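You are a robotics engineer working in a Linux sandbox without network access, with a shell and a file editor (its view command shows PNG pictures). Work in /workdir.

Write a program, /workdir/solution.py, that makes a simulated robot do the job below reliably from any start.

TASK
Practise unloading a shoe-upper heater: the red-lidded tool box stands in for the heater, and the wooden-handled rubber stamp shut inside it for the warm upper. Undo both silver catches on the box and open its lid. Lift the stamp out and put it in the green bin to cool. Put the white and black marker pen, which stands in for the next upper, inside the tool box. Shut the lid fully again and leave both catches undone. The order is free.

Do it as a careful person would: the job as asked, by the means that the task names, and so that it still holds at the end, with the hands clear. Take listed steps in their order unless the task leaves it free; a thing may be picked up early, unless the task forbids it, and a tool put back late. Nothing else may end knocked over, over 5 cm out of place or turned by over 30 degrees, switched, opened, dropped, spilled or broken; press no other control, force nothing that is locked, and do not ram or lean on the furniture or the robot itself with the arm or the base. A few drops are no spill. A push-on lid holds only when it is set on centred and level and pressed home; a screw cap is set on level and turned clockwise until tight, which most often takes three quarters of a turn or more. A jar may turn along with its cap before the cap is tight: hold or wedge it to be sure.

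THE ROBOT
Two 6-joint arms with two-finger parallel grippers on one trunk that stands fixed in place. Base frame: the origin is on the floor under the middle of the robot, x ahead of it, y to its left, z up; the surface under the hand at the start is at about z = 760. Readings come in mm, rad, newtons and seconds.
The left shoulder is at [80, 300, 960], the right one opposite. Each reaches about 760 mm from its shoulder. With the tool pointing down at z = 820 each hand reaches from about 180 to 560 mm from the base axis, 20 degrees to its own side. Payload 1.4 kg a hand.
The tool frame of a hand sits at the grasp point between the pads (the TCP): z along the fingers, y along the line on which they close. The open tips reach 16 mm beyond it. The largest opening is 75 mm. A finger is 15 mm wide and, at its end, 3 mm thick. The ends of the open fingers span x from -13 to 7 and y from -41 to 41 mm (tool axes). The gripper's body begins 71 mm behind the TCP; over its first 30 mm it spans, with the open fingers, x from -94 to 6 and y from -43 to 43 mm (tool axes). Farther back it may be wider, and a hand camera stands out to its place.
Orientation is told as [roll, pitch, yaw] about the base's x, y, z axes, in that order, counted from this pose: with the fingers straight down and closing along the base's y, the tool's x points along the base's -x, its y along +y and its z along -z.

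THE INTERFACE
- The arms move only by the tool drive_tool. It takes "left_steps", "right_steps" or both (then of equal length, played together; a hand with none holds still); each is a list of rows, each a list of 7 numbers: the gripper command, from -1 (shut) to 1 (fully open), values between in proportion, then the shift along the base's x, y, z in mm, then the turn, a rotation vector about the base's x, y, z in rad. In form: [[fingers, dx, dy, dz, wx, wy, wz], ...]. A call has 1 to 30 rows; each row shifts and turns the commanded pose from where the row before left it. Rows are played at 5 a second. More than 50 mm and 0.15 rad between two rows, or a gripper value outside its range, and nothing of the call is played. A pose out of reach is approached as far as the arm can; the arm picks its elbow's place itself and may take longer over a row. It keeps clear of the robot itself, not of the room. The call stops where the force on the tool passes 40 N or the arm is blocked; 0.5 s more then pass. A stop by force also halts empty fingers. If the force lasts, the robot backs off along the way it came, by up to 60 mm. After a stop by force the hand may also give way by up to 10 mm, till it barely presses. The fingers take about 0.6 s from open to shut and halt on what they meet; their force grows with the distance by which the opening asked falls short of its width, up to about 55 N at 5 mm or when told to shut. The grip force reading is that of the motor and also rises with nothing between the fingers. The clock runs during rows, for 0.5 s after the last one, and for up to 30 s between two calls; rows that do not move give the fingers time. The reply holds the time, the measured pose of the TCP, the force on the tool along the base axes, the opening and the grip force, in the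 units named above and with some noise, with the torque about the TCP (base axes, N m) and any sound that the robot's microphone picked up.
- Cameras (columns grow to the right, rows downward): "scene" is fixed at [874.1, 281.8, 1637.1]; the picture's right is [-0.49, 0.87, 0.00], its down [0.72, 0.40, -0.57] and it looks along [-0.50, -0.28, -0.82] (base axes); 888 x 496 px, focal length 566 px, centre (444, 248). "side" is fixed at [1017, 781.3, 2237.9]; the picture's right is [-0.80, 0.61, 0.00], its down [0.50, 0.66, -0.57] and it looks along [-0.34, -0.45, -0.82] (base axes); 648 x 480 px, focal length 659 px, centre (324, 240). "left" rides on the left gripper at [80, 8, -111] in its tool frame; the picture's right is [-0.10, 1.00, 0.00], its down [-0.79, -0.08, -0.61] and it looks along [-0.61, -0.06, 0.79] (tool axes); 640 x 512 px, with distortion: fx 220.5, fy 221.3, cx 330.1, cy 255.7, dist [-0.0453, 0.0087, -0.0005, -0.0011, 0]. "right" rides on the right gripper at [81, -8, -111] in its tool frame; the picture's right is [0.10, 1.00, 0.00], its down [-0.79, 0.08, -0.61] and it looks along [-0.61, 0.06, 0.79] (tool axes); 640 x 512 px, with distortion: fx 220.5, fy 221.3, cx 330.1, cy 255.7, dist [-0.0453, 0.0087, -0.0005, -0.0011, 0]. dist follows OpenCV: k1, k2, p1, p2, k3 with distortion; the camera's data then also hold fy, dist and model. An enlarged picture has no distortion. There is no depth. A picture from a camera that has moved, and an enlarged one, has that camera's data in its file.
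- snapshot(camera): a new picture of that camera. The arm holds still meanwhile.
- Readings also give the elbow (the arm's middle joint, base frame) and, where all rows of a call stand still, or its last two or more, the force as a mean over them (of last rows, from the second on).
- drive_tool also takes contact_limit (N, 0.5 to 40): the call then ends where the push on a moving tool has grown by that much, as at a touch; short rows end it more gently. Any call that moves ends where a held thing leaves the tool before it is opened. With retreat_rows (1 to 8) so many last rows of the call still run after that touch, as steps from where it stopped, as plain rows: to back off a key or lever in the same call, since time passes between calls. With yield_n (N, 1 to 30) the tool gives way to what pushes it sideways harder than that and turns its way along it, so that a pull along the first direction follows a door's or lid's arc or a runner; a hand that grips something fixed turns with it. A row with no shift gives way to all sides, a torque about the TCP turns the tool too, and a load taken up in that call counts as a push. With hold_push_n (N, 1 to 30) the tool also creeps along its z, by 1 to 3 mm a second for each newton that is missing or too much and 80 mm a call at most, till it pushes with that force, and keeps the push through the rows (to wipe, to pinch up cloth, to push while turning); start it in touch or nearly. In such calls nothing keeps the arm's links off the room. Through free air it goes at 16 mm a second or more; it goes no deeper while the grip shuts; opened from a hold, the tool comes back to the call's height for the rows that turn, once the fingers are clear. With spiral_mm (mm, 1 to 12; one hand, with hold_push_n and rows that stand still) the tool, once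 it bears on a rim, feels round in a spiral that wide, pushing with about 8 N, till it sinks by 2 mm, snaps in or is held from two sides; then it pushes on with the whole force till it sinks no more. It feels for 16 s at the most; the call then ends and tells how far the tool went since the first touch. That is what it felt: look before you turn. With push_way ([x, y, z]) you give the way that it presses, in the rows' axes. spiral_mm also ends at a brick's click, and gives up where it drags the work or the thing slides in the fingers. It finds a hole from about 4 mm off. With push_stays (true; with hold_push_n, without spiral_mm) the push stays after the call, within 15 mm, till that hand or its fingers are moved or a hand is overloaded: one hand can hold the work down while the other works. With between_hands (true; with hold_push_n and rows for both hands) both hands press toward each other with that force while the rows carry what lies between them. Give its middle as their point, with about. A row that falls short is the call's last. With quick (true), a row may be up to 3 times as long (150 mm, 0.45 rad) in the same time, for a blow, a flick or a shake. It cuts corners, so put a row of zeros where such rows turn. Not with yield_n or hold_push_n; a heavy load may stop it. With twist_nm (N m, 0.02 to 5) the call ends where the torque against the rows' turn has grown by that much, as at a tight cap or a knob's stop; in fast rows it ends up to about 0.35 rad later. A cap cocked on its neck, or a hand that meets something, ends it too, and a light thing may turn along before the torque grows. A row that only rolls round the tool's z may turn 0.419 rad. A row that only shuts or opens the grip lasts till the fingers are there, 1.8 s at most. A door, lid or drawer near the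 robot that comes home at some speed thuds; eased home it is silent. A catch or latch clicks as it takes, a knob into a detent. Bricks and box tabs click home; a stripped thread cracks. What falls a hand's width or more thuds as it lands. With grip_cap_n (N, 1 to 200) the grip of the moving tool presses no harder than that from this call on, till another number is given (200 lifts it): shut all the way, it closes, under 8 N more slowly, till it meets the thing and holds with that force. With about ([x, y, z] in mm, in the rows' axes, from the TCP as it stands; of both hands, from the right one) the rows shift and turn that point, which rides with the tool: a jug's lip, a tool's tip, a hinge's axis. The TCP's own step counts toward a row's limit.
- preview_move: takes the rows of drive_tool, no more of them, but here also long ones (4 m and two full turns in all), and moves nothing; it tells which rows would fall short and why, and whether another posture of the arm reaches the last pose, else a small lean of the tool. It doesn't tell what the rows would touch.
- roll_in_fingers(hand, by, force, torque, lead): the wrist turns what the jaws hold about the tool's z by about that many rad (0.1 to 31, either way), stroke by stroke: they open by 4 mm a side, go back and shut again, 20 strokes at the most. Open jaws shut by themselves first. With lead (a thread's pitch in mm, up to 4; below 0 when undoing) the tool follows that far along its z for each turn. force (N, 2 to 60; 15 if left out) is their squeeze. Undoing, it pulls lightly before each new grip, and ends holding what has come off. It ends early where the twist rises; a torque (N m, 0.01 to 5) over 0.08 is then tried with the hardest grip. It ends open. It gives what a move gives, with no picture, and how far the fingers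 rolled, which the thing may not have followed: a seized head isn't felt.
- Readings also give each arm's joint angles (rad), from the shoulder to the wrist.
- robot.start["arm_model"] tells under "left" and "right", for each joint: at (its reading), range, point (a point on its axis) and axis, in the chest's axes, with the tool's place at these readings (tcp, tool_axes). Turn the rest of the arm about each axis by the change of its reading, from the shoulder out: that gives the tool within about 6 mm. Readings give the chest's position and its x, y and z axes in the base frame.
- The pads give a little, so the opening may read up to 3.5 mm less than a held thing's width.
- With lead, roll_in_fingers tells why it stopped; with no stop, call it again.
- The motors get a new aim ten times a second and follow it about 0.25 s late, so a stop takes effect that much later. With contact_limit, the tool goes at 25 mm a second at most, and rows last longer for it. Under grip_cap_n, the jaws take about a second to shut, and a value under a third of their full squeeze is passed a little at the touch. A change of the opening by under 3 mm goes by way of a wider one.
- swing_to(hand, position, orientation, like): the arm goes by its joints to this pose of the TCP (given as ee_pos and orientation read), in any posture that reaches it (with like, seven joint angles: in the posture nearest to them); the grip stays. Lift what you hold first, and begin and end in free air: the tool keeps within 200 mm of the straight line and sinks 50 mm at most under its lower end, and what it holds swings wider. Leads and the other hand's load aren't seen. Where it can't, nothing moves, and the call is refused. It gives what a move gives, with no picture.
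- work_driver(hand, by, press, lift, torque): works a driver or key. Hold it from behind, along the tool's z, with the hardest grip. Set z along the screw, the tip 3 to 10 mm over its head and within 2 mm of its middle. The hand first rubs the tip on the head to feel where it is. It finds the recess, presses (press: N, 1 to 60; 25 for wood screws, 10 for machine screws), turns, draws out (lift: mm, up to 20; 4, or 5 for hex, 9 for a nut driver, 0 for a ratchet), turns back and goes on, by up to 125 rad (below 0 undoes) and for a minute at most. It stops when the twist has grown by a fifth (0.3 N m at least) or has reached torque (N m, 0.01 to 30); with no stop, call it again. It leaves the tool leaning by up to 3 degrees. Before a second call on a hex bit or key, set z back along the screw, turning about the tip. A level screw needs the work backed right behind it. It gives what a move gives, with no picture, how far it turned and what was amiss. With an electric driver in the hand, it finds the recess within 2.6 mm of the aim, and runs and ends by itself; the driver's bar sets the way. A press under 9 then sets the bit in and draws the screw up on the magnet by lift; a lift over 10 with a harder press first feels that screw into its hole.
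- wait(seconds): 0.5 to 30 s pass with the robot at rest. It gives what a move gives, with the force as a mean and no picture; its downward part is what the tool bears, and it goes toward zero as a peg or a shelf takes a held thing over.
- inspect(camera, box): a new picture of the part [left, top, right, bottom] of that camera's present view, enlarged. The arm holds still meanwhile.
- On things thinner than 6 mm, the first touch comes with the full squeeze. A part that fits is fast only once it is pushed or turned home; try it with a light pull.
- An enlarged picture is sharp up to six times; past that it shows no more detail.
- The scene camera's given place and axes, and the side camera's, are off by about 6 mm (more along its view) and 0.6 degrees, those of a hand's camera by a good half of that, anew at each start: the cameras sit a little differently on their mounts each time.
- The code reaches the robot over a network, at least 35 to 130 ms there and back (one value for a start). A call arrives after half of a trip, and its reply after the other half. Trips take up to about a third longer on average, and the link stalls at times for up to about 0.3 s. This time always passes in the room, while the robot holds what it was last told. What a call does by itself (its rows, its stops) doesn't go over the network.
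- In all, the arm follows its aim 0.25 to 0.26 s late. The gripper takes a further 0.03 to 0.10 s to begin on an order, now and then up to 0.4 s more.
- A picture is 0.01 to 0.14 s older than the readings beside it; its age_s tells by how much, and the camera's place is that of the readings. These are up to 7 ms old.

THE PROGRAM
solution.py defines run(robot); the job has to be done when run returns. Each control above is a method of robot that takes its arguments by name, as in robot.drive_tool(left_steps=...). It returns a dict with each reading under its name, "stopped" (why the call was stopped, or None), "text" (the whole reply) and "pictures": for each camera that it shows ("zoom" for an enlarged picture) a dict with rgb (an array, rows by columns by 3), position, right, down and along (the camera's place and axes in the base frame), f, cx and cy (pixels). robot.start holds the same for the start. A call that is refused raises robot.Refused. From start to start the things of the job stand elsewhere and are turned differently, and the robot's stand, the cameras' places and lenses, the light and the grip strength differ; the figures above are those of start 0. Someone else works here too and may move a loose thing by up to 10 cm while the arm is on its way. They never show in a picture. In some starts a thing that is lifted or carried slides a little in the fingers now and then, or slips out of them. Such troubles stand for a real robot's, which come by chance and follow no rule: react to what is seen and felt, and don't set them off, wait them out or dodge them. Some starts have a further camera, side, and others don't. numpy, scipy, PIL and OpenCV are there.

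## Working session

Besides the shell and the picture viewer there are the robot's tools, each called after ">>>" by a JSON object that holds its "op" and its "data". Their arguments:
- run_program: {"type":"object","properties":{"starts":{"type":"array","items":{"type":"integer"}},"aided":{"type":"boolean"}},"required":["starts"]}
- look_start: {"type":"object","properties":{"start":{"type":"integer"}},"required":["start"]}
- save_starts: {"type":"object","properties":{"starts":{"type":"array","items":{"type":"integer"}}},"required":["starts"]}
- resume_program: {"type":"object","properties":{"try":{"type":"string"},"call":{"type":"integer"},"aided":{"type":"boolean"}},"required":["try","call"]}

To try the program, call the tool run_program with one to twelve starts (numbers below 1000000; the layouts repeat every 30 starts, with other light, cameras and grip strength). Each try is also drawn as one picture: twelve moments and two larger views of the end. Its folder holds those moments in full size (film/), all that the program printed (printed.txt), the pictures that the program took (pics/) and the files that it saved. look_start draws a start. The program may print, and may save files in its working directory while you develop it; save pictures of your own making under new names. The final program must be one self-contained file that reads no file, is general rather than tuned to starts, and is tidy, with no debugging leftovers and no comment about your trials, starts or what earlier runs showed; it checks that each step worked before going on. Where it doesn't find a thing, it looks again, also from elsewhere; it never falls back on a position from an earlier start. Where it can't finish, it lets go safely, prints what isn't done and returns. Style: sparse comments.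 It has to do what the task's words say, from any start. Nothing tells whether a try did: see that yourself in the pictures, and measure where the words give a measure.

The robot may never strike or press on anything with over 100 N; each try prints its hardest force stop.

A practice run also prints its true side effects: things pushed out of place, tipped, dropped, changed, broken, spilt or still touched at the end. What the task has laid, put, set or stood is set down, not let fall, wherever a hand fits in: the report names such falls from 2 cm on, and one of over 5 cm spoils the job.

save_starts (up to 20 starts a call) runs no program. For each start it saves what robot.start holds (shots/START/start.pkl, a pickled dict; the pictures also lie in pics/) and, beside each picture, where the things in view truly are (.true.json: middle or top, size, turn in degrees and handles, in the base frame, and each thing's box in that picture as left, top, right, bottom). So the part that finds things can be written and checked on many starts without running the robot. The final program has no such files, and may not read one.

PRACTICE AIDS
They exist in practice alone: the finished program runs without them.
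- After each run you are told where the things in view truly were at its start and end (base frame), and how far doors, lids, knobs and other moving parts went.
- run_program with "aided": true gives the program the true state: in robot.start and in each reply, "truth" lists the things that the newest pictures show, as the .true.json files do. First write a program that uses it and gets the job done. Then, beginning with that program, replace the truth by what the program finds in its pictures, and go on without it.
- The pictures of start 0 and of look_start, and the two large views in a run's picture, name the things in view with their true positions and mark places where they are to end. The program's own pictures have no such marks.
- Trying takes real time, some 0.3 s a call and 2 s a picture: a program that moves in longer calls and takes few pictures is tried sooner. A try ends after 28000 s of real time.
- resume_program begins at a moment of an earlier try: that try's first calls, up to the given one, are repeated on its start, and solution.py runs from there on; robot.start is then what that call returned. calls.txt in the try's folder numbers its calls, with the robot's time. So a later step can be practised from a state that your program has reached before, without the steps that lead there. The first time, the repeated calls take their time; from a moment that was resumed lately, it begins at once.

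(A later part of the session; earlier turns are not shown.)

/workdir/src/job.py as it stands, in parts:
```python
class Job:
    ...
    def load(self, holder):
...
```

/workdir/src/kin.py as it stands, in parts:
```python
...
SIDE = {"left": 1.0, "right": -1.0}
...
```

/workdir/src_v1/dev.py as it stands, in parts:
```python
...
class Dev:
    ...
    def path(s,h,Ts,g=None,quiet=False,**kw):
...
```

```bash
cd /workdir/tools && python3 - <<'E'
from prod import *
import scipy; print(scipy.__version__)
np.set_printoptions(precision=1,suppress=True,linewidth=200)
for d in sorted(glob.glob('/workdir/runs/03[69]*')+glob.glob('/workdir/runs/040*')):
    ns=sorted(int(os.path.basename(f)[:-5]) for f in glob.glob(d+'/[0-9]*.ckpt'))
    st=pickle.load(open(f'{d}/{ns[-3]}.ckpt','rb')); b=st['belief']; x=b['x']; p=b['part']
    print(d[-12:],*[f"{h[0]} J{np.degrees(x[p[h,'joints']])} R{x[p[h,'root']]} P{x[p[h,'play']][:3]}" for h in SIDE])
E
cd ..; ./nn 40.39 150 420 | grep -v "again green\|green bin\|checkpoint\|come_to" | cut -c1-150 | head -120
```

```text
1.16.1
s/036_start0 l J[-0.2 -0.5  0.8  2.5  0.1 -0.1] R[ 2.9  2.5 -1.6] P[-0.4 -0.4 -0.9] r J[0.2 0.2 0.2 1.7 0.3 1.3] R[ 0.6  0.1 -0.1] P[-0.4 -0.3 -0.7]
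/036_start24 l J[ 0.8 -1.   0.9 -8.2 -0.8 -2. ] R[-19.6   4.    1.2] P[-0.2 -0.4 -0. ] r J[-0.5  0.2 -0.3  0.3 -1.4  3.3] R[ 3.7 -2.4 -0.5] P[ 0.  -0.2  0.1]
/036_start25 l J[-0.9 -0.2  0.9  0.7 -2.4  1.5] R[ 3.1  0.2 -0.8] P[-0.7 -0.6  0.4] r J[ 0.3 -1.6  0.8 -4.5  0.4  3. ] R[-10.7  -3.3  -2.4] P[-0.  -1.   0.5]
/036_start26 l J[ 0.3 -0.2 -0.1 -0.6  0.9 -2.3] R[-1.5 -2.2 -1. ] P[ 0. -0.  0.] r J[-0.  -0.4  0.2 -1.3  1.   2.5] R[-1.1 -1.6 -0.6] P[-0.  0. -0.]
/036_start27 l J[ 0.4 -0.1 -0.1 -1.5  1.7  1.1] R[-4.1  2.3  0.1] P[-1.9 -0.1  0.1] r J[ 0.7 -0.3  0.4 -2.3  1.9  3.5] R[-3.3 -0.1  0.3] P[ 0.3 -0.6 -0.3]
/036_start29 l J[ 0.6 -0.9  1.  -1.8  0.8 -3.7] R[-3.7 -1.9 -0.9] P[0. 0. 0.] r J[-0.4  0.4 -0.   2.6  0.7  1.6] R[ 3.8  0.9 -0.3] P[-0.6 -0.7 -1. ]
/036_start87 l J[ 0.5 -0.1  0.1 -1.6  1.6  1.2] R[-2.9  1.2  0.6] P[ 0.2  0.5 -0.9] r J[ 1.1 -0.2 -0.3 -2.   2.8  3.5] R[-5.3 -4.8 -0.7] P[ 0.  -0.5 -0.2]
/039_start24 l J[ 0.6 -0.8  1.3 -7.1  0.7 -0.5] R[-16.6   3.7   0.5] P[ 0. -0.  0.] r J[-0.5  0.2 -0.1  0.2 -1.3  3.2] R[ 3.4 -1.7 -0.4] P[ 0. -0.  0.]
/039_start28 l J[-0.3 -0.6  1.  -1.6  0.2 -1.5] R[-3.3 -1.2  0.7] P[0.4 0.6 0.4] r J[ 0.2  0.9 -0.3  3.2  2.7 -1. ] R[12.6  1.6  1.9] P[-0.1  0.3  0.6]
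/039_start34 l J[ 0.2  0.2 -0.4  4.5 -0.4 -0.5] R[ 8.6  2.4 -4.6] P[ 0.5  0.5 -0. ] r J[ 0.2  0.1  0.3  0.3  0.7 -1.6] R[-3.1 -0.7 -0.4] P[-0.2 -1.   0.4]
/039_start48 l J[-0.2 -0.1  0.8 -1.9 -1.4  3.5] R[-6.3  5.9  0.3] P[0.  0.9 0.2] r J[-0.   0.5  0.3  1.7  0.6 -2.2] R[5.1 1.7 0.5] P[-0. -0. -0.]
040_start117 l J[ 1.2 -0.1  0.9 -3.4  2.4  1.6] R[-5.6  3.3 -0.8] P[ 0.1  1.1 -0.1] r J[ 0.4 -0.3  0.3 -1.9  1.6  3.2] R[-3.7 -1.4  0.4] P[ 0.6 -1.  -1.1]
/040_start24 l J[ 0.5 -0.7  1.1 -6.6  0.3 -1.1] R[-17.5   2.9   1.4] P[ 0.8 -1.4  1.2] r J[-1.   0.3 -0.2  0.7 -1.5  2.3] R[ 3.7 -2.5 -0.2] P[-0.   0.8 -0.5]
/040_start34 l J[ 0.   0.3  0.2  3.7 -0.2 -0.6] R[ 6.4  0.4 -1.6] P[-1.   1.9 -0.5] r J[ 0.2  0.   0.5  0.2  0.7 -1.6] R[-2.6 -0.3 -0.3] P[-1.1 -0.6  0.5]
/040_start39 l J[ 0.2 -0.4  0.5 -4.7  1.1  0.8] R[-6.5  4.4  0.2] P[-0.  0.  0.] r J[-0.2  0.5 -0.8 -4.  -0.4  4.3] R[-6.4 -5.6  1.3] P[-0.  0. -0.]
/040_start47 l J[ 0.2 -0.7  1.5  2.9  3.  -3. ] R[ 9.5 -5.7 -1.5] P[-0.2 -0.1  0.7] r J[ 0.1 -0.2  0.3  0.3  0.4  1.6] R[-1.6  0.1 -0.1] P[ 0.3 -0.6  0. ]
/040_start54 l J[ 0.8 -1.3  1.5 -6.2  0.4 -1.3] R[-14.    3.4   1.3] P[-0.3  0.1 -0.2] r J[-0.7  0.4 -0.2  0.4 -1.3  2.8] R[ 3.6 -3.7  0.1] P[ 0.5 -0.5 -0.6]
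151 place [315.3 -66.1 43] z [0.5 2.5 -9.7] y [1.7 9.5 2.6]
155 set down [-1.5 1.4 -5] [0.9 2.8 3.5]
162 stamp [316.7 -116.1 803] match 0.93 share 0.93 [3102, 1525, 2190]
162 stamp [186.9 -86.9 799] match 0.74 share 0.37 [404, 344, 357]
162 stamp [316.6 -116.4 803] match 0.93 share 0.94 [3071]
162 again stamp [313.5 -67 43] up 1.0 err [10.6 -1.4 0] yaw 0
162 grasp right 3283 [-21.7 0 12.8] z [-1.7 -0.1 -9.8] y [0.9 -10 0]
167 marker pen [420.3 -226.9 769] match 0.55 share 0.57 [130]
167 marker pen [420.1 -227.4 769] match 0.55 share 0.57 [130]
167 again marker pen [319.1 84.6 9] up 1.0 err [16.1 3.6 0] yaw 2
167 grasp right 31129 [-21.7 0 12.8] z [-1.7 -0.2 -9.8] y [1.4 -9.9 0]
172 marker pen [422.4 -226.6 769] match 0.62 share 0.58 [79]
172 marker pen [425 -222.5 769] match 0.62 share 0.59 [75]
172 again marker pen [312.2 84.6 9] up 1.0 err [21 8.5 0] yaw -0
172 grasp right 31129 [-21.7 0 12.8] z [-1.7 -0.2 -9.8] y [1 -10 0]
176 down [-0.9 -1 -1.4]
177 gripped 16.6 [-2.3 0.5 -1.4]
178 stopped stopped in row 10 (right hand): the held thing left the tool; the commanded pose is now the measured one
179 TROUBLE stopped in row 10 (right hand): the held thing left the tool; the commanded pose is now the measured one
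184 marker pen [406.6 -239.1 769] match 0.60 share 0.64 [242]
184 marker pen [218.4 -219.7 769] match 0.48 share 0.41 [326]
184 marker pen [342 -480.8 769] match 0.40 share 0.01 [3]
184 marker pen [200.4 107.8 769] match 0.52 share 0.07 [53]
184 seek marker pen None
188 marker pen [405.4 -237.2 769] match 0.53 share 0.44 [397]
188 marker pen [161.7 -407.9 769] match 0.45 share 0.00 [0]
188 seek marker pen None
192 marker pen [406.8 -242.8 769] match 0.58 share 0.66 [477]
192 seek marker pen None
196 marker pen [406.3 -243.3 769] match 0.55 share 0.59 [288]
196 marker pen [194.7 -258.9 769] match 0.43 share 0.31 [114]
196 marker pen [193.8 -257.5 769] match 0.42 share 0.30 [96]
196 seek marker pen None
201 marker pen [406.7 -235.9 769] match 0.62 share 0.49 [218]
201 seek marker pen None
206 marker pen [412.6 -237 769] match 0.67 share 0.16 [66]
206 marker pen [192.8 -256.8 769] match 0.55 share 0.29 [85]
206 marker pen [192.4 -257.7 769] match 0.54 share 0.28 [70]
206 marker pen [191.4 -254.9 769] match 0.55 share 0.28 [76]
206 marker pen [190.6 -258.2 769] match 0.55 share 0.29 [81]
206 seek marker pen None
211 seek marker pen None
211 TROUBLE the marker pen can't be found
216 marker pen [405.4 -239.2 769] match 0.59 share 0.63 [226]
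216 marker pen [219.2 -219.7 769] match 0.46 share 0.41 [331]
216 marker pen [202.6 107.4 769] match 0.51 share 0.08 [47]
216 seek marker pen None
220 marker pen [406.1 -239.5 769] match 0.53 share 0.43 [406]
220 marker pen [156.1 -428 769] match 0.40 share 0.01 [0]
220 seek marker pen None
224 marker pen [408.9 -241.4 769] match 0.58 share 0.66 [471]
224 seek marker pen None
228 marker pen [406.8 -242.8 769] match 0.56 share 0.59 [267]
228 marker pen [198.9 -252.2 769] match 0.44 share 0.30 [84]
228 marker pen [197.5 -256.1 769] match 0.44 share 0.31 [102]
228 seek marker pen None
233 marker pen [405.9 -238.7 769] match 0.64 share 0.52 [257]
233 seek marker pen None
238 marker pen [413 -236.9 769] match 0.69 share 0.18 [51]
238 marker pen [201.1 123.7 769] match 0.40 share 0.07 [17]
238 marker pen [191.4 -258.2 769] match 0.56 share 0.29 [96]
238 marker pen [191.9 -256.2 769] match 0.56 share 0.28 [95]
238 seek marker pen None
243 marker pen [511.1 -393.7 769] match 0.46 share 0.09 [84]
243 seek marker pen None
243 TROUBLE the marker pen can't be found
248 marker pen [406.1 -238.6 769] match 0.57 share 0.62 [228]
248 marker pen [216.4 -219.7 769] match 0.42 share 0.40 [317]
248 marker pen [339.7 -481.7 769] match 0.42 share 0.01 [5]
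248 seek marker pen None
252 marker pen [406.1 -238.8 769] match 0.53 share 0.43 [366]
252 marker pen [158 -389.1 769] match 0.50 share 0.00 [0]
252 seek marker pen None
256 marker pen [409 -241.6 769] match 0.57 share 0.66 [448]
256 seek marker pen None
260 marker pen [407.6 -243.5 769] match 0.55 share 0.58 [261]
260 seek marker pen None
265 marker pen [407.5 -238.5 769] match 0.65 share 0.53 [271]
265 seek marker pen [337.7 84.3 9] up 1.0 err [13.5 -0.5 0] yaw 3
265 grasp right 3283 [-21.7 0 12.8] z [-1.7 -0.2 -9.8] y [1.4 -9.9 0]
270 marker pen [409.8 -235.3 769] match 0.53 share 0.57 [223]
270 marker pen [409 -235.7 769] match 0.54 share 0.58 [231]
270 again marker pen False
270 TROUBLE the marker pen is no longer where it was
274 marker pen [407.7 -241.2 769] match 0.58 share 0.62 [271]
274 marker pen [217.9 -219.2 769] match 0.41 share 0.39 [322]
274 seek marker pen None
278 marker pen [407.1 -240.5 769] match 0.50 share 0.40 [403]
278 marker pen [158 -392.6 769] match 0.50 share 0.00 [0]
278 seek marker pen None
282 marker pen [410.2 -240.7 769] match 0.59 share 0.66 [394]
282 seek marker pen None
286 marker pen [407.5 -242.8 769] match 0.54 share 0.58 [202]
286 seek marker pen None
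291 marker pen [405.4 -237.9 769] match 0.64 share 0.54 [266]
291 seek marker pen [338.9 82.4 9] up 1.0 err [11.4 0.1 0] yaw 0
291 grasp right 3283 [-21.7 0 12.8] z [-1.7 -0.1 -9.8] y [0.8 -10 0]
296 marker pen [410.3 -236.6 769] match 0.54 share 0.58 [216]
296 marker pen [409.7 -235.6 769] match 0.54 share 0.57 [215]
296 again marker pen False
296 TROUBLE the marker pen is no longer where it was
300 marker pen [407.4 -241.2 769] match 0.58 share 0.62 [203]
300 marker pen [217.2 -221.8 769] match 0.41 share 0.40 [332]
300 marker pen [338.8 -485.9 769] match 0.41 share 0.01 [7]
300 marker pen [204.1 104.5 769] match 0.47 share 0.07 [31]
300 seek marker pen None
304 marker pen [406.6 -240.7 769] match 0.52 share 0.42 [363]
304 marker pen [158 -392.6 769] match 0.50 share 0.00 [0]
304 seek marker pen None
308 marker pen [409.5 -242.1 769] match 0.56 share 0.66 [477]
308 seek marker pen None
312 marker pen [407.5 -242.8 769] match 0.53 share 0.57 [218]
312 seek marker pen None
317 marker pen [408.1 -236.9 769] match 0.63 share 0.54 [280]
317 seek marker pen None
322 marker pen [411.9 -237 769] match 0.69 share 0.18 [69]
322 marker pen [189.8 102.9 769] match 0.51 share 0.07 [30]
322 marker pen [197.5 -255.4 769] match 0.54 share 0.28 [79]
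322 marker pen [190.2 -258.7 769] match 0.56 share 0.27 [87]
322 seek marker pen None
```

```bash
cd /workdir && wc -l src/*.py && cat mk.sh && cat src/kin.py src/cam.py src/rig.py
```

```text
  170 src/belief.py
  169 src/boxmodel.py
   76 src/cam.py
  255 src/carry.py
   53 src/coll.py
   72 src/dbg.py
   73 src/grasps.py
  138 src/job.py
  122 src/kin.py
  246 src/lid.py
   99 src/plan.py
  160 src/rig.py
  198 src/scene.py
  204 src/things.py
 2035 total
#!/bin/bash
# mk.sh [folder n] ; env LID=1 for lid pictures
cd /workdir
if [ -n "$1" ]; then J="restore(robot, '$1', $2)"; else J="Job(Recorder(robot))"; fi
( for m in kin cam boxmodel coll belief rig plan things grasps scene lid carry job dbg; do cat src/$m.py; echo; echo; done
cat <<F
def run(robot):
    DBG['lidpics'] = ${LID:-0}; DBG['steps'] = ${STEPS:-999}
    try: $J.work()
    except Done: pass
    finally: dump()
F
) > solution.py
python3 -c "import solution"
from collections import namedtuple
from contextlib import suppress
from itertools import product

import cv2
import numpy as np
from scipy import ndimage
from scipy.sparse import csgraph
from scipy.spatial.transform import Rotation

SIDE = {"left": 1.0, "right": -1.0}
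UPPER_ARM, FOREARM, FOREARM_BEND, WRIST_LINK = 264.0, 252.2, 0.2402, 74.0
WRIST_IN_TOOL = np.array([-44.0, 0.0, -166.3])
JOINT_LOW = np.array([-2.583, -1.536, 0.035, -1.536, 0.035, -2.059])
JOINT_HIGH = np.array([3.019, 2.059, 3.054, 1.536, 3.107, 2.059])
LEAST_BEND = 0.3
UP = np.array([0.0, 0.0, 1.0])


def unit(v):
    v = np.asarray(v, float)
    return v / np.maximum(np.linalg.norm(v, axis=-1, keepdims=True), 1e-9)


def turn(rotvec):
    return Rotation.from_rotvec(rotvec).as_matrix()


def turn_of(R):
    return Rotation.from_matrix(R).as_rotvec()


def pose(R=np.eye(3), p=np.zeros(3)):
    R, p = np.asarray(R, float), np.asarray(p, float)
    T = np.zeros(np.broadcast_shapes(R.shape[:-2], p.shape[:-1]) + (4, 4))
    T[..., :3, :3], T[..., :3, 3], T[..., 3, 3] = R, p, 1
    return T


def inverse(T):
    R = np.swapaxes(T[..., :3, :3], -1, -2)
    return pose(R, -(R @ T[..., :3, 3:])[..., 0])


def apply(T, points):
    return np.asarray(points, float) @ T[:3, :3].T + T[:3, 3]


def shifted(T, by):
    return pose(T[..., :3, :3], T[..., :3, 3] + by)


def axes(z, y):
    """Tool axes with the fingers along z, closing as nearly as possible along y."""
    z = unit(z)
    x = unit(np.cross(y, z))
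    return np.stack(np.broadcast_arrays(x, np.cross(z, x), z), -1)


def arm_root(hand):
    return np.array([60.0, 300.0 * SIDE[hand], 960.0])


def arm_frames(hand, q):
    """Poses of the upper arm, forearm, wrist link and tool, each with z along the link."""
    q = np.asarray(q, float)
    s = SIDE[hand]
    az = -s * q[..., 0]
    zero = np.zeros_like(az)
    out = np.stack([np.cos(az), np.sin(az), zero], -1)
    across = np.stack([-np.sin(az), np.cos(az), zero], -1)

    def link(angle):
        sin, cos = np.sin(angle)[..., None], np.cos(angle)[..., None]
        return np.stack([cos * out - sin * UP, across, sin * out + cos * UP], -1)

    upper = link(q[..., 1])
    fore = link(q[..., 1] + q[..., 2] - FOREARM_BEND)
    wrist = link(q[..., 1] + q[..., 2] + q[..., 3])
    shoulder = arm_root(hand) + 20 * out
    elbow = shoulder + UPPER_ARM * upper[..., 2]
    centre = elbow + FOREARM * fore[..., 2] + WRIST_LINK * wrist[..., 2]
    yaw, roll = (s * (q[..., 4] - np.pi / 2))[..., None], (-s * q[..., 5])[..., None]
    z = np.cos(yaw) * wrist[..., 2] + np.sin(yaw) * across
    y0 = np.cos(yaw) * across - np.sin(yaw) * wrist[..., 2]
    x = np.cos(roll) * wrist[..., 0] + np.sin(roll) * y0
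    tool = np.stack([x, np.cross(z, x), z], -1)
    return (pose(upper, shoulder), pose(fore, elbow), pose(wrist, centre),
            pose(tool, centre - tool @ WRIST_IN_TOOL))


def tool_pose(hand, q):
    return arm_frames(hand, q)[3]


def joints_for(hand, T):
    """Joint angles for tool poses, the elbow up and never straight, and how far (rad) they keep from any limit."""
    s = SIDE[hand]
    R = T[..., :3, :3]
    centre = T[..., :3, 3] + R @ WRIST_IN_TOOL - arm_root(hand)
    az = np.arctan2(centre[..., 1], centre[..., 0])
    zero = np.zeros_like(az)
    out = np.stack([np.cos(az), np.sin(az), zero], -1)
    across = np.stack([-np.sin(az), np.cos(az), zero], -1)
    z = R[..., 2]
    pitch = np.arctan2((z * out).sum(-1), z[..., 2])
    pitch = np.where(pitch < -1.0, pitch + 2 * np.pi, pitch)
    yaw = np.arcsin(np.clip((z * across).sum(-1), -1, 1))
    x0 = np.cos(pitch)[..., None] * out - np.sin(pitch)[..., None] * UP
    roll = np.arctan2((R[..., 0] * np.cross(z, x0)).sum(-1), (R[..., 0] * x0).sum(-1))
    radius = np.hypot(centre[..., 0], centre[..., 1])
    r = radius - 20 - WRIST_LINK * np.sin(pitch)
    h = centre[..., 2] - WRIST_LINK * np.cos(pitch)
    cos = (r * r + h * h - UPPER_ARM ** 2 - FOREARM ** 2) / (2 * UPPER_ARM * FOREARM)
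    exact = np.arccos(np.clip(cos, -1, 1))
    bend = np.maximum(exact, LEAST_BEND)
    lift = np.arctan2(r, h) - np.arctan2(FOREARM * np.sin(bend), UPPER_ARM + FOREARM * np.cos(bend))
    elbow = bend + FOREARM_BEND
    q = np.stack([-s * az, lift, elbow, pitch - lift - elbow, np.pi / 2 + s * yaw, -s * roll], -1)
    slack = np.minimum(q - JOINT_LOW, JOINT_HIGH - q).min(-1)
    slack = np.minimum(slack, np.where(cos > 1, -0.25 - (cos - 1), exact - 0.25))
    return q, np.minimum(slack, (radius - 60) / 200)
class View:
    """A picture with its lens and the camera's pose T."""

    def __init__(self, picture):
        self.rgb = np.ascontiguousarray(np.asarray(picture["rgb"])[..., :3])
        self.soft = cv2.GaussianBlur(self.rgb.astype(np.float32), (0, 0), 0.8)
        self.hidden = np.zeros(self.rgb.shape[:2], np.float32)
        self.size = np.array(self.rgb.shape[1::-1])
        self.focal = np.array([picture["f"], picture.get("fy", picture["f"])], float)
        self.centre = np.array([picture["cx"], picture["cy"]], float) - 0.5
        self.dist = np.array(picture.get("dist", np.zeros(5)), float)
        R = np.stack([picture[k] for k in ("right", "down", "along")], 1)
        self.T = pose(turn(turn_of(R)), picture["position"])

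    @property
    def eye(self):
        return self.T[:3, 3]

    def pixels_of(self, local):
        depth = np.maximum(local[..., 2], 1e-3)
        x, y = local[..., 0] / depth, local[..., 1] / depth
        shrink = np.minimum(1, 3.0 / np.maximum(np.hypot(x, y), 1e-9))
        x, y = x * shrink, y * shrink
        k1, k2, p1, p2 = self.dist[:4]
        rr = x * x + y * y
        gain = 1 + k1 * rr + k2 * rr * rr
        bent = np.stack([x * gain + 2 * p1 * x * y + p2 * (rr + 2 * x * x),
                         y * gain + 2 * p2 * x * y + p1 * (rr + 2 * y * y)], -1)
        return bent * self.focal + self.centre

    def project(self, points):
        return self.pixels_of((np.asarray(points, float) - self.eye) @ self.T[:3, :3])

    def shows(self, pixels, border=0):
        inside = ((pixels >= border) & (pixels <= self.size - 1 - border)).all(-1)
        return inside & (self.sample(pixels, self.hidden) < 0.5)

    def rays(self, pixels):
        flat = ((np.asarray(pixels, float) - self.centre) / self.focal).reshape(-1, 1, 2)
        xy = cv2.undistortPoints(flat, np.eye(3), self.dist)[:, 0]
        return unit(np.c_[xy, np.ones(len(xy))]) @ self.T[:3, :3].T

    def on_plane(self, pixels, z):
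        rays = self.rays(pixels)
        return self.eye + rays * ((z - self.eye[2]) / np.minimum(rays[:, 2:], -1e-3))

    def sample(self, pixels, image=None):
        image = self.soft if image is None else image
        where = [pixels[..., 1], pixels[..., 0]]
        if image.ndim == 2:
            return ndimage.map_coordinates(image, where, order=1, mode="nearest")
        return np.stack([self.sample(pixels, image[..., c]) for c in range(image.shape[2])], -1)


def ramp(x, low, high):
    return np.clip((x - low) / (high - low), 0, 1)


def redness(rgb):
    r, g, b = np.moveaxis(rgb, -1, 0)
    return ramp((r - g - 0.7 * np.maximum(g - b, 0)) / (r + 12), 0.10, 0.22)


def woodness(rgb):
    r, g, b = np.moveaxis(rgb, -1, 0)
    return ramp((np.minimum(r, g) - b) / (r + 12), 0.06, 0.2) * (1 - redness(rgb)) * (1 - greenness(rgb))


def greenness(rgb):
    r, g, b = np.moveaxis(rgb, -1, 0)
    return ramp((g - np.maximum(r, b)) / (g + 12), 0.10, 0.2)


def darkness(rgb):
    top = rgb.max(-1)
    return ramp(top, 125, 85) * ramp((top - rgb.min(-1)) / (top + 12), 0.36, 0.22)
FULL_OPENING = 75.0
FRICTION_LAG = np.radians([0.15, 0.45, 0.45, 0.35, 0.38, 0.3])
JOINT_STIFFNESS = np.array([80e3, 80e3, 80e3, 10e3, 10e3, 10e3])


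class Trouble(Exception):
    """A step that didn't work."""


class Slip(Trouble):
    """A move that ended because something left the fingers."""


Held = namedtuple("Held", "shape in_tool")


def bulk_of(held):
    return held and np.c_[apply(held.in_tool, held.shape.balls[:, :3]), held.shape.balls[:, 3]]


def other(hand):
    return "left" if hand == "right" else "right"


def jacobian(hand, q):
    return slopes(lambda x: tool_pose(hand, x)[:3, 3], q)[1]


def gap_between(A, B):
    return np.linalg.norm(A[:3, 3] - B[:3, 3]), np.linalg.norm(turn_of(A[:3, :3] @ B[:3, :3].T))


def poses_between(A, B, step):
    shift, angle = gap_between(A, B)
    spin = turn_of(B[:3, :3] @ A[:3, :3].T)
    t = np.linspace(0, 1, int(max(shift / step, angle / 0.1)) + 2)[1:, None]
    return pose(turn(t * spin) @ A[:3, :3], (1 - t) * A[:3, 3] + t * B[:3, 3])


def joints_between(hand, a, b, step):
    probe = tool_pose(hand, np.linspace(a, b, 9))
    shift, angle = 8 * np.max([gap_between(A, B) for A, B in zip(probe, probe[1:])], 0)
    return np.linspace(a, b, int(max(shift / step, angle / 0.135, np.abs(b - a)[:3].max() / 0.1)) + 2)[1:]


def eased(aims):
    """A way with its first and last leg cut finer, so that the soft arm doesn't swing about."""
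    if len(aims) < 4 or np.array_equal(aims[0], aims[-1]):
        return aims
    return np.vstack([aims[0], 0.65 * aims[0] + 0.35 * aims[1], aims[1:-1],
                      aims[-1] + np.outer([0.45, 0.13, 0], aims[-2] - aims[-1])])


class Rig:
    """The robot seen through its calibration: it moves to true poses and takes placed pictures."""

    def __init__(self, robot):
        self.robot, self.now = robot, robot.start
        self.belief = Belief()
        self.fixed_cameras = [name for name in ("scene", "side") if name in robot.start["pictures"]]
        self.asked = {hand: FULL_OPENING for hand in SIDE}
        self.held = {hand: None for hand in SIDE}
        self.aim = {hand: self.reading(hand) for hand in SIDE}

    def reading(self, hand):
        return np.delete(self.now[hand + "_joint angles"], 2)

    def opening(self, hand):
        return self.now[hand + "_opening"]

    def tool(self, hand):
        return self.belief.tool(hand, self.reading(hand))

    def joints(self, hand):
        return joints_for(hand, self.tool(hand))[0]

    def lag(self, hand):
        """How far the tool is held off its command."""
        return (tool_pose(hand, self.reading(hand)) - tool_pose(hand, self.aim[hand]))[:3, 3]

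    def play(self, hand, aims, opening=None, **options):
        """Commands joint readings one after another, the fingers going evenly to a new opening."""
        aims = [self.aim[hand], *aims]
        aims = eased(np.vstack([aims[0]] + [joints_between(hand, a, b, 42) for a, b in zip(aims, aims[1:])]))[1:]
        opening = self.asked[hand] if opening is None else opening
        fingers = np.linspace(self.asked[hand], opening, len(aims) + 1)[1:] * 2 / FULL_OPENING - 1
        self.asked[hand] = opening
        for first in range(0, len(aims), 30):
            part = aims[first:first + 30]
            T = tool_pose(hand, np.vstack([self.aim[hand], part]))
            rows = np.c_[np.clip(fingers[first:first + 30], -1, 1), np.diff(T[:, :3, 3], axis=0),
                         turn_of(T[1:, :3, :3] @ np.swapaxes(T[:-1, :3, :3], 1, 2))]
            self.now = self.robot.drive_tool(**{hand + "_steps": rows.tolist()}, **options)
            self.aim[hand], stop = part[-1], self.now["stopped"]
            if stop:
                self.aim[other(hand)] = self.reading(other(hand))
                self.aim_anew(hand)
                raise (Slip if "left the tool" in stop else Trouble)(stop)

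    def aim_anew(self, hand):
        """Sets an arm's command, which isn't told at the start or after a stop, to where it stands."""
        self.aim[hand] = self.reading(hand)
        readings = (np.asarray(self.now[hand + name]).tolist() for name in ("_ee_pos", "_orientation", "_joint angles"))
        with suppress(self.robot.Refused):
            self.now = self.robot.swing_to(hand=hand, **dict(zip(("position", "orientation", "like"), readings)))

    def track(self, hand, poses, push=None, opening=None):
        """Follows true poses, leading by the joints' friction and by the force to push with."""
        targets = np.array([self.belief.reading_for(hand, T) for T in poses])
        lead, aims = np.clip(self.aim[hand] - self.reading(hand), -FRICTION_LAG, FRICTION_LAG), []
        pushes = np.broadcast_to(np.zeros(3) if push is None else push, (len(targets), 3))
        for before, q, force in zip([self.reading(hand), *targets], targets, pushes):
            lead = np.clip(lead + 2 * (q - before), -FRICTION_LAG, FRICTION_LAG)
            aims.append(q + lead + (force @ jacobian(hand, q) / JOINT_STIFFNESS if force.any() else 0))
        self.play(hand, aims, opening)

    def glide(self, hand, T, step=12, push=None, opening=None):
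        self.track(hand, poses_between(self.tool(hand), T, step), push, opening)

    def settle(self, hand, T, within=1.5):
        """Works the tool onto a pose in free air."""
        target = self.belief.reading_for(hand, T)
        for _ in range(5):
            if gap_between(self.tool(hand), T)[0] < within:
                break
            miss = target - self.reading(hand)
            lead = self.aim[hand] + miss - target
            slack = (np.abs(miss) > 0.002) & (lead * np.sign(miss) < 0.6 * FRICTION_LAG)
            lead = np.where(slack, 0.6 * FRICTION_LAG * np.sign(miss), lead)
            self.play(hand, [target + np.clip(lead, -4 * FRICTION_LAG, 4 * FRICTION_LAG)])
        note(f"   settle {_} {gap_between(self.tool(hand), T)[0]:.1f}", level=2)

    def set_fingers(self, hand, opening, force=200):
        self.asked[hand] = opening
        for _ in range(3):
            with suppress(Slip):
                return self.play(hand, [self.aim[hand]] * 3, grip_cap_n=force)

    def release(self, hand, opening):
        self.held[hand], self.asked[hand] = None, self.opening(hand)
        self.play(hand, [self.aim[hand]] * 4, opening)

    def look(self, camera, picture=None, calibrate=True):
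        """A picture placed by the calibration, which the box and the gripper in it improve."""
        view = View(picture or self.picture(camera))
        if camera in SIDE and self.opening(camera) > FULL_OPENING - 1:
            self.belief.see_gripper(camera, view)
        camera_at = self.belief.camera_model(camera, view, self.reading(camera) if camera in SIDE else None)
        view.T = camera_at(self.belief.x)
        for hand in SIDE:
            hide_arm(view, *arm_balls(hand, self.joints(hand), self.opening(hand), bulk_of(self.held[hand])))
        view.fitted = calibrate and self.belief.see_box(camera, camera_at, view)
        view.T = camera_at(self.belief.x)
        note(view=view, camera=camera, rig=self)
        return view

    def picture(self, camera):
        if camera in SIDE:
            self.now = self.robot.wait(seconds=0.8)
        return self.robot.snapshot(camera=camera)["pictures"][camera]
```

```bash
cd /workdir && cat src/plan.py src/lid.py
```

```text
TRUNK = [block(pose(), [-70, -450, 700], [185, 450, 872]), block(pose(), [-90, -40, 700], [0, 40, 1900])]
BENCH = block(pose(), [-2000, -2000, 0], [2000, 2000, TABLE_Z])
LOW_CLUTTER = 16.0
REST = np.array([-0.15, -0.15, 1.55, 1.25, np.pi / 2, 0.0])
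DETOURS = np.random.default_rng(1).uniform([-0.4, -0.5, 0.7, -0.9, 1.0, -1.6], [1.0, 0.9, 2.3, 1.4, 2.1, 1.6], (500, 6))
JOINT_COST = np.array([1.0, 1.0, 0.8, 0.6, 0.5, 0.25])


def tub(T, half, wall, floor, height):
    (x, y), w = half, wall
    return [block(T, [-x, -y, 0], [x, y, floor]),
            block(T, [-x, -y, 0], [x, w - y, height]), block(T, [-x, y - w, 0], [x, y, height]),
            block(T, [-x, -y, 0], [w - x, y, height]), block(T, [x - w, -y, 0], [x, y, height])]


def box_blocks(box, angle):
    lid = box @ lid_pose(angle)
    return tub(box, BOX_HALF, 10, 4, RIM_Z) + [
        block(lid, [*-BOX_HALF, RIM_Z], [*BOX_HALF, LID_TOP]),
        block(lid, [-86, -13, LID_TOP], [86, 13, 212]),
        block(lid, [-36, -115, 126], [36, -104, 134]),
        block(box, HINGE - [200, 5, 5], HINGE + [200, 5, 5]),
        *[block(box, [x - 17, -152, 84], [x + 17, -104, 144]) for x in CATCH_X]]


class Space:
    """The room that one arm has among solid blocks and the other arm."""

    def __init__(self, rig, hand, blocks, mate_joints):
        self.rig, self.hand, self.blocks = rig, hand, blocks + TRUNK + [BENCH]
        self.opening, self.load = rig.opening(hand), bulk_of(rig.held[hand])
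        centres, radii = arm_balls(other(hand), mate_joints, FULL_OPENING)
        fingers = apply(tool_pose(other(hand), mate_joints), [-10, 0, -25])
        self.mate = np.vstack([np.c_[centres, radii + 25][radii > 20], [*fingers, 105]])

    def gaps(self, q):
        """The room left by the fingers with their load, and by the rest of the arm."""
        centres, radii = arm_balls(self.hand, q, self.opening, self.load)
        gap = distance_to(self.blocks, centres)
        for *centre, radius in self.mate:
            gap = np.minimum(gap, np.linalg.norm(centres - centre, axis=-1) - radius)
        near = FINGERS + (0 if self.load is None else len(self.load))
        gap[..., near:] = np.minimum(gap[..., near:], centres[..., near:, 2] - TABLE_Z - LOW_CLUTTER)
        return (gap - radii)[..., :near].min(-1), (gap - radii)[..., near:].min(-1)

    def gap(self, q):
        return np.minimum(*self.gaps(q))

    def passes(self, a, b, margin):
        q = np.linspace(a, b, int(np.abs((b - a) * JOINT_COST).sum() / 0.05) + 3)
        gap = self.gap(q)
        gone = np.r_[0, np.cumsum(np.linalg.norm(np.diff(tool_pose(self.hand, q)[:, :3, 3], axis=0), axis=1))]
        needed = np.minimum(gap[0] + 0.12 * gone, gap[-1] + 0.12 * (gone[-1] - gone)) - 4
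        return (gap >= np.minimum(needed, margin)).all()

    def route(self, start, goal, margin=35):
        """The shortest clear way through a fixed cloud of postures, checked lazily."""
        if self.passes(start, goal, margin):
            return [goal]
        ends = tool_pose(self.hand, np.array([start, goal]))[:, None]
        ways = np.array([up * UP - back * ends[..., :3, 2] for up in (0, 50, 120) for back in (0, 50, 120)][1:])
        near, slack = joints_for(self.hand, shifted(ends, ways).reshape(-1, 4, 4))
        nodes = np.vstack([start, goal, near[slack > 0.03], DETOURS[self.gap(DETOURS) > margin + 15]])
        cost = np.linalg.norm((nodes[:, None] - nodes) * JOINT_COST, axis=-1) + 0.15
        cleared = set()
        for _ in range(400):
            before = csgraph.dijkstra(cost, indices=1, return_predecessors=True)[1]
            way = [0]
            while way[-1] != 1 and before[way[-1]] >= 0:
                way.append(before[way[-1]])
            for leg in set(zip(way, way[1:])) - cleared:
                if self.passes(nodes[leg[0]], nodes[leg[1]], margin):
                    cleared.add(leg)
                else:
                    cost[leg] = cost[leg[::-1]] = 0
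            if way[-1] == 1 and cleared.issuperset(zip(way, way[1:])):
                return list(nodes[way[1:]])
        raise Trouble(f"the {self.hand} arm has no clear way")

    def go(self, goal):
        way = [self.rig.joints(self.hand)]
        way += self.route(way[0], goal)
        q = np.vstack([joints_between(self.hand, a, b, 30) for a, b in zip(way, way[1:])])
        self.rig.track(self.hand, tool_pose(self.hand, q))

    def rate(self, moves, cost, finger_room=-np.inf, arm_room=12):
        """The cost of each series of tool poses, raised where reach or room is short; only the cheapest are finite."""
        q, slack = joints_for(self.hand, moves)
        slack = slack.min(-1)
        cost = np.where(slack > 0.06, cost + 4 * np.maximum(0.25 - slack, 0), np.inf)
        order, batch = np.argsort(cost)[:np.isfinite(cost).sum()], 1200 // moves.shape[1]
        total = np.full(len(cost), np.inf)
        for picks in (order[k:k + batch] for k in range(0, len(order), batch)):
            if cost[picks[0]] > total.min() + 1:
                break
            fingers, arm = (gap.min(-1) for gap in self.gaps(q[picks]))
            tight = np.maximum(arm_room + 20 - arm, 0) / 15 + np.maximum(finger_room + 8 - fingers, 0) / 8
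            total[picks] = np.where((fingers > finger_room) & (arm > arm_room), cost[picks] + tight, np.inf)
        return total
LID_RADIUS, LID_BALANCE, LID_WEIGHT = 208.0, 70.0, 3.4


def cheapest(options, complaint):
    """Of (costs, ...) tuples, the one with the lowest cost, with that cost's index in place of the costs."""
    costs, *rest = min(options, key=lambda option: option[0].min())
    note("   cheapest", complaint, [round(float(option[0].min()), 1) for option in options])
    if np.isinf(costs.min()):
        raise Trouble(complaint)
    return (costs.argmin(), *rest)


def catch_is_undone(scene, view, x):
    """A fastened catch shows bright against the dark body; in deep shade its tab still gleams against the lid."""
    def brightness(across, heights):
        points = np.stack(grid(x + np.array(across), [-104], heights), 1)
        return np.median(view.sample(view.project(apply(scene.box, points))).min(-1)) + 5

    plate, tab = (brightness([-8, -4, 0, 4, 8], heights) / brightness([-32, -28, 28, 32], heights)
                  for heights in (range(110, 120), range(134, 138)))
    note("catch", x, round(plate, 2), truth(scene), round(tab, 2))
    return x in scene.pressed_catches and plate < 1.35 and tab < 5.5


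def undo_catch(scene, x):
    """Presses the catch's tab until it snaps out, then folds the catch down."""
    rig = scene.rig
    tilt, heading = grid([35, 45, 55, 65], np.arange(-30, 31, 10))
    stops = [[x, -150, 200], [x, -121, 158], [x, -121, 142], [x, -160, 160], [x, -127, 138], [x, -142, 104]]
    moves = with_tip(leaning(tilt, heading)[:, None], np.array(stops))
    cost = np.abs(tilt - 45) / 20 + np.abs(heading) / 20
    k, hand = cheapest([(scene.space(hand).rate(scene.box @ moves, cost + 5 * (hand == "right")), hand) for hand in SIDE],
                       "a catch is out of reach")
    above, over, tab, aside, behind, down = moves[k]
    if catch_is_undone(scene, scene.come_to_box(hand, scene.box @ above), x):
        return
    rig.set_fingers(hand, 0, 10)
    for aim_y in (0, 3, -3, 5):
        rig.glide(hand, scene.box @ over)
        rig.look(hand)
        rig.settle(hand, scene.box @ shifted(over, [0, aim_y, 0]))
        pressed = scene.box @ shifted(tab, [0, aim_y, 0])
        rig.glide(hand, pressed, 6)
        with suppress(Trouble):  # the jolt of the snap can stop the arm
            for force in (3, 5, 6.5, 8, 10, 12):
                rig.track(hand, [pressed], scene.box[:3, :3] @ [0, -0.5 * (force - 3), -force])
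                if apply(inverse(scene.box) @ rig.tool(hand), TIP)[1] < -135:
                    break
        note(f"snap {force}", apply(inverse(scene.box) @ rig.tool(hand), TIP))
        for T, step in ((aside, 20), (over, 20), (behind, 12), (down, 8), (above, 25)):
            rig.glide(hand, scene.box @ T, step)
        scene.pressed_catches.add(x)
        scene.belief.loosen("box", [1, 1, 0.004])
        if catch_is_undone(scene, rig.look(hand), x):
            rig.set_fingers(hand, FULL_OPENING)
            return
    raise Trouble("a catch stays fastened")


def at_lid_edge(grip, angle, depth, opening, tilt=None):
    """The tool astride the lid's front wall, whose edge lies on the lower pad that far from its tip."""
    x, roll, low_heading, high_heading, high_tilt = grip
    if tilt is None:
        tilt = np.interp(angle, [4, 15, 45, 62, 72, 85], [72, 90, 92, 100, 100, 92])
        tilt = tilt + (high_tilt - 92) * ramp(angle, 85, 105)
    heading = low_heading + (high_heading - low_heading) * ramp(angle, 50, 105)
    R = euler("XZX", tilt - 90, heading, 0) @ leaning(90, 0, roll)
    pad = np.stack(np.broadcast_arrays(0, -np.sign(R[..., 2, 1]) * opening / 2, 16 - depth), -1)
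    edge = np.stack(np.broadcast_arrays(x, HINGE[1] - LID_RADIUS, RIM_Z), -1)
    return with_tip(R, apply(lid_pose(np.radians(angle)), edge), pad)


class LidStroke:
    """One hand's way with the lid's edge round the hinge."""

    def __init__(self, scene, places, ends, low_tilt=None):
        self.scene, self.rig = scene, scene.rig
        grips = np.array(grid(places, [90, -90], [-15, 0, 15, 30], np.arange(-20, 41, 10), [72, 80, 88]), float)
        x, roll, low_heading, high_heading, high_tilt = grips
        options = []
        for hand, widest in product(SIDE, ends):
            cost = ((x != 0) + (roll < 0) / 4 + (low_heading / 15) ** 2 + (high_heading / 30) ** 2
                    + ((high_heading - low_heading) / 30) ** 2 + (high_tilt - 72) / 30 + (105 - widest) / 7)
            for angle, depths, opening, tilt in ((widest, (-25, 28), 45, None), (62, (30,), 20, None), (30, (32,), 75, None),
                                                 (20, (20,), 75, low_tilt), (1, (-30, 10), 75, None)):
                space = scene.space(hand, np.radians(angle))
                space.opening = opening
                moves = np.stack([at_lid_edge(grips, angle, depth, opening, tilt) for depth in depths], 1)
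                cost = cost + space.rate(scene.box @ moves, np.where(np.isinf(cost), np.inf, 0), arm_room=3) / 2
            options.append((cost, hand, widest))
        k, self.hand, self.widest = cheapest(options, "the lid is out of reach")
        self.grip, self.at_lip = grips[:, k], abs(x[k]) < 35
        note("stroke", self.hand, self.grip)

    def pose(self, angle, depth, opening=FULL_OPENING, tilt=None, shift=(0, 0, 0)):
        return self.scene.box @ shifted(at_lid_edge(self.grip, angle, depth, opening, tilt), shift)

    def astride(self, depth):
        return self.pose(105, depth, 45, shift=[0, 0, -14 if self.at_lip else -18.5])

    def bearing(self, angle, ahead):
        """The force that holds the lid, sloping that much toward the hinge."""
        a = np.radians(angle)
        moment = LID_WEIGHT * np.sin(np.radians(LID_BALANCE) - a)
        return self.scene.box[:3, :3] @ [0, ahead, 1] * moment / (np.cos(a) + ahead * np.sin(a))

    def carry(self, angle, depth, opening=FULL_OPENING, ahead=0.0, tilt=None, share=1.0):
        """Moves with the lid's edge resting on the lower pad."""
        self.rig.glide(self.hand, self.pose(angle, depth, opening, tilt), 8, share * self.bearing(angle, ahead), opening)
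        note_lid(self, ("carry", angle, depth))

    def pinch(self, force):
        self.rig.set_fingers(self.hand, 0, force)
        note_lid(self, "pinch")
        if self.rig.opening(self.hand) < 0.5:
            raise Trouble("the fingers don't hold the lid")

    def swing(self, angle, depth):
        """Moves with the lid's wall pinched. A pinch that thins as the wall turns in it stops a move, harmlessly."""
        for _ in range(4):
            with suppress(Slip):
                T = self.pose(angle, depth, self.rig.opening(self.hand))
                self.rig.glide(self.hand, T, 6, self.bearing(angle, np.tan(np.radians(angle))))
                note_lid(self, ("swing", angle, depth))
                return

    def depth(self):
        """How far from its tip the lower pad meets the arc of the lid's edge."""
        T = inverse(self.scene.box) @ self.rig.tool(self.hand)
        tip = (apply(T, [0, -np.sign(T[2, 1]) * self.rig.opening(self.hand) / 2, 16]) - HINGE)[1:]
        depths = np.arange(0, 70)
        return depths[np.abs(np.linalg.norm(tip - np.outer(depths, T[1:3, 2]), axis=1) - LID_RADIUS).argmin()]

    def lift(self):
        """Raises the lid by its lip and slips the lower pad in under its edge."""
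        rig, hand = self.rig, self.hand
        rig.glide(hand, self.pose(0, 0, shift=[0, -23, -11]))
        rig.look(hand)
        rig.settle(hand, self.pose(0, 0, shift=[0, -23, -11]))
        rig.glide(hand, self.pose(0, 0, shift=[0, -3, -10]), 6)
        inward = self.scene.box[:3, :3] @ [0, 1.3, 0]
        rig.track(hand, [self.pose(0, 0, shift=[0, -2, -8])], inward)
        rig.track(hand, [self.pose(0, 0, shift=[0, -2, z]) for z in (-3, 0)], inward + np.outer([1.5, 3], UP))
        for angle in (4, 10, 20):
            a = np.radians(angle)
            push = self.bearing(angle, np.tan(a)) + inward * np.cos(a) - 1.3 * UP * np.sin(a)
            rig.glide(hand, self.pose(angle, -1), 10, push)
            note_lid(self, ("lift", angle))
            if not -22 < (rig.tool(hand) - self.pose(angle, -1))[2, 3] < 11:
                rig.glide(hand, self.pose(0, 0, shift=[0, -45, 3.6 * angle - 14]), 15)
                raise Trouble("the lid doesn't come up with the finger")
        self.carry(32, 14, ahead=0.5)
        depth = self.depth()
        if depth < 9:
            for angle in (20, 10, 4, 2):
                self.carry(angle, depth, ahead=np.tan(np.radians(angle)) + 0.2)
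            self.ease_home(2, depth - 4)
            raise Trouble("the finger doesn't get past the lid's lip")

    def lay_back(self):
        """Pinches the lid's wall before it tips over, and takes it to its stop."""
        rig, hand, widest = self.rig, self.hand, self.widest
        for angle, opening, ahead in ((44, 58, 0.3), (54, 40, 0.1), (62, 24, 0)):
            self.carry(angle, np.clip(self.depth() + 2, 20, 40), opening, ahead)
        depth = np.clip(self.depth(), 26, 42)
        self.pinch(9)
        for angle in (72, 80, (80 + widest) / 2, widest):
            self.swing(angle, np.interp(angle, [80, 100], [depth, 28]))
        rig.set_fingers(hand, 50)
        rig.glide(hand, self.pose(widest, -50, 35), 20)

    def draw_over(self):
        """Pinches the open lid's wall and draws it over its balance."""
        rig, hand = self.rig, self.hand
        rig.look(hand)
        rig.set_fingers(hand, 45)
        rig.settle(hand, self.astride(-35), 3)
        rig.glide(hand, self.astride(25))
        self.pinch(25)
        for angle in (100, 94, 86):
            self.swing(angle, 23)
        self.pinch(10)
        for angle in (75, 64, 56, 50):
            self.swing(angle, 23)
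        rig.track(hand, [rig.tool(hand)], self.bearing(45, 0))
        rig.set_fingers(hand, FULL_OPENING)
        note_lid(self, "loose")

    def lower(self):
        """Lets the lid down on the lower pad, which only slides under the edge while it is steep."""
        scene = self.scene
        for angle, tilt in ((30, 75), (22, 56)):
            self.carry(angle, np.clip(self.depth(), 25, 65), tilt=tilt)
        self.carry(20, 24, tilt=55, ahead=0.2)
        scene.belief.reset("lid", np.radians(20), [0.05])
        scene.place_box({camera: self.rig.picture(camera) for camera in ("scene", self.hand)})
        note("half", np.degrees(scene.belief.lid), truth(scene))
        ajar = 2 if self.at_lip else 1.2
        for angle, depth, tilt in ((14, 12, 58), (6, 8, 65), (ajar, 5, 70)):
            self.carry(angle, depth, tilt=tilt)
        self.ease_home(ajar, -7)

    def ease_home(self, ajar, depth):
        """Draws the pad out, bit by bit, until it can sink past the rim."""
        rig, hand = self.rig, self.hand
        for out in (0, 7, 15, 25):
            self.carry(ajar, depth - out, tilt=70, share=0.8)
            way = poses_between(rig.tool(hand), self.pose(0, depth - out + 1, tilt=70, shift=-9 * UP), 1.3)
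            rig.track(hand, way, np.linspace(0.8 * self.bearing(ajar, 0), -0.7 * UP, len(way)))
            note_lid(self, "down")
            if rig.tool(hand)[2, 3] < way[-1, 2, 3] + 6:
                break
        rig.glide(hand, self.pose(0, -50))

    def leave(self):
        """Withdraws the hand if it is still at the lid, and looks how that stands."""
        rig, hand = self.rig, self.hand
        if self.depth():
            rig.set_fingers(hand, max(rig.asked[hand], 40))
            rig.glide(hand, rig.tool(hand) @ pose(p=-(self.depth() + 40) * UP))
        rig.set_fingers(hand, FULL_OPENING)
        self.scene.read_lid(hand)


def open_lid(scene):
    stroke = LidStroke(scene, [0], [101, 95, 88, 82])
    scene.come_to_box(stroke.hand, stroke.pose(0, 0, shift=[0, -38, 27]))
    try:
        stroke.lift()
        stroke.lay_back()
    finally:
        stroke.leave()
    if not scene.lid_is_open:
        raise Trouble("the lid didn't open")


def shut_lid(scene):
    stroke = LidStroke(scene, [0, 20, -20, 65, -65, 155, -155], [105], 55)
    scene.reach(stroke.hand, stroke.astride(-35))
    try:
        stroke.draw_over()
        stroke.lower()
    finally:
        stroke.leave()
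    if scene.lid_is_open:
        raise Trouble("the lid didn't shut")
```

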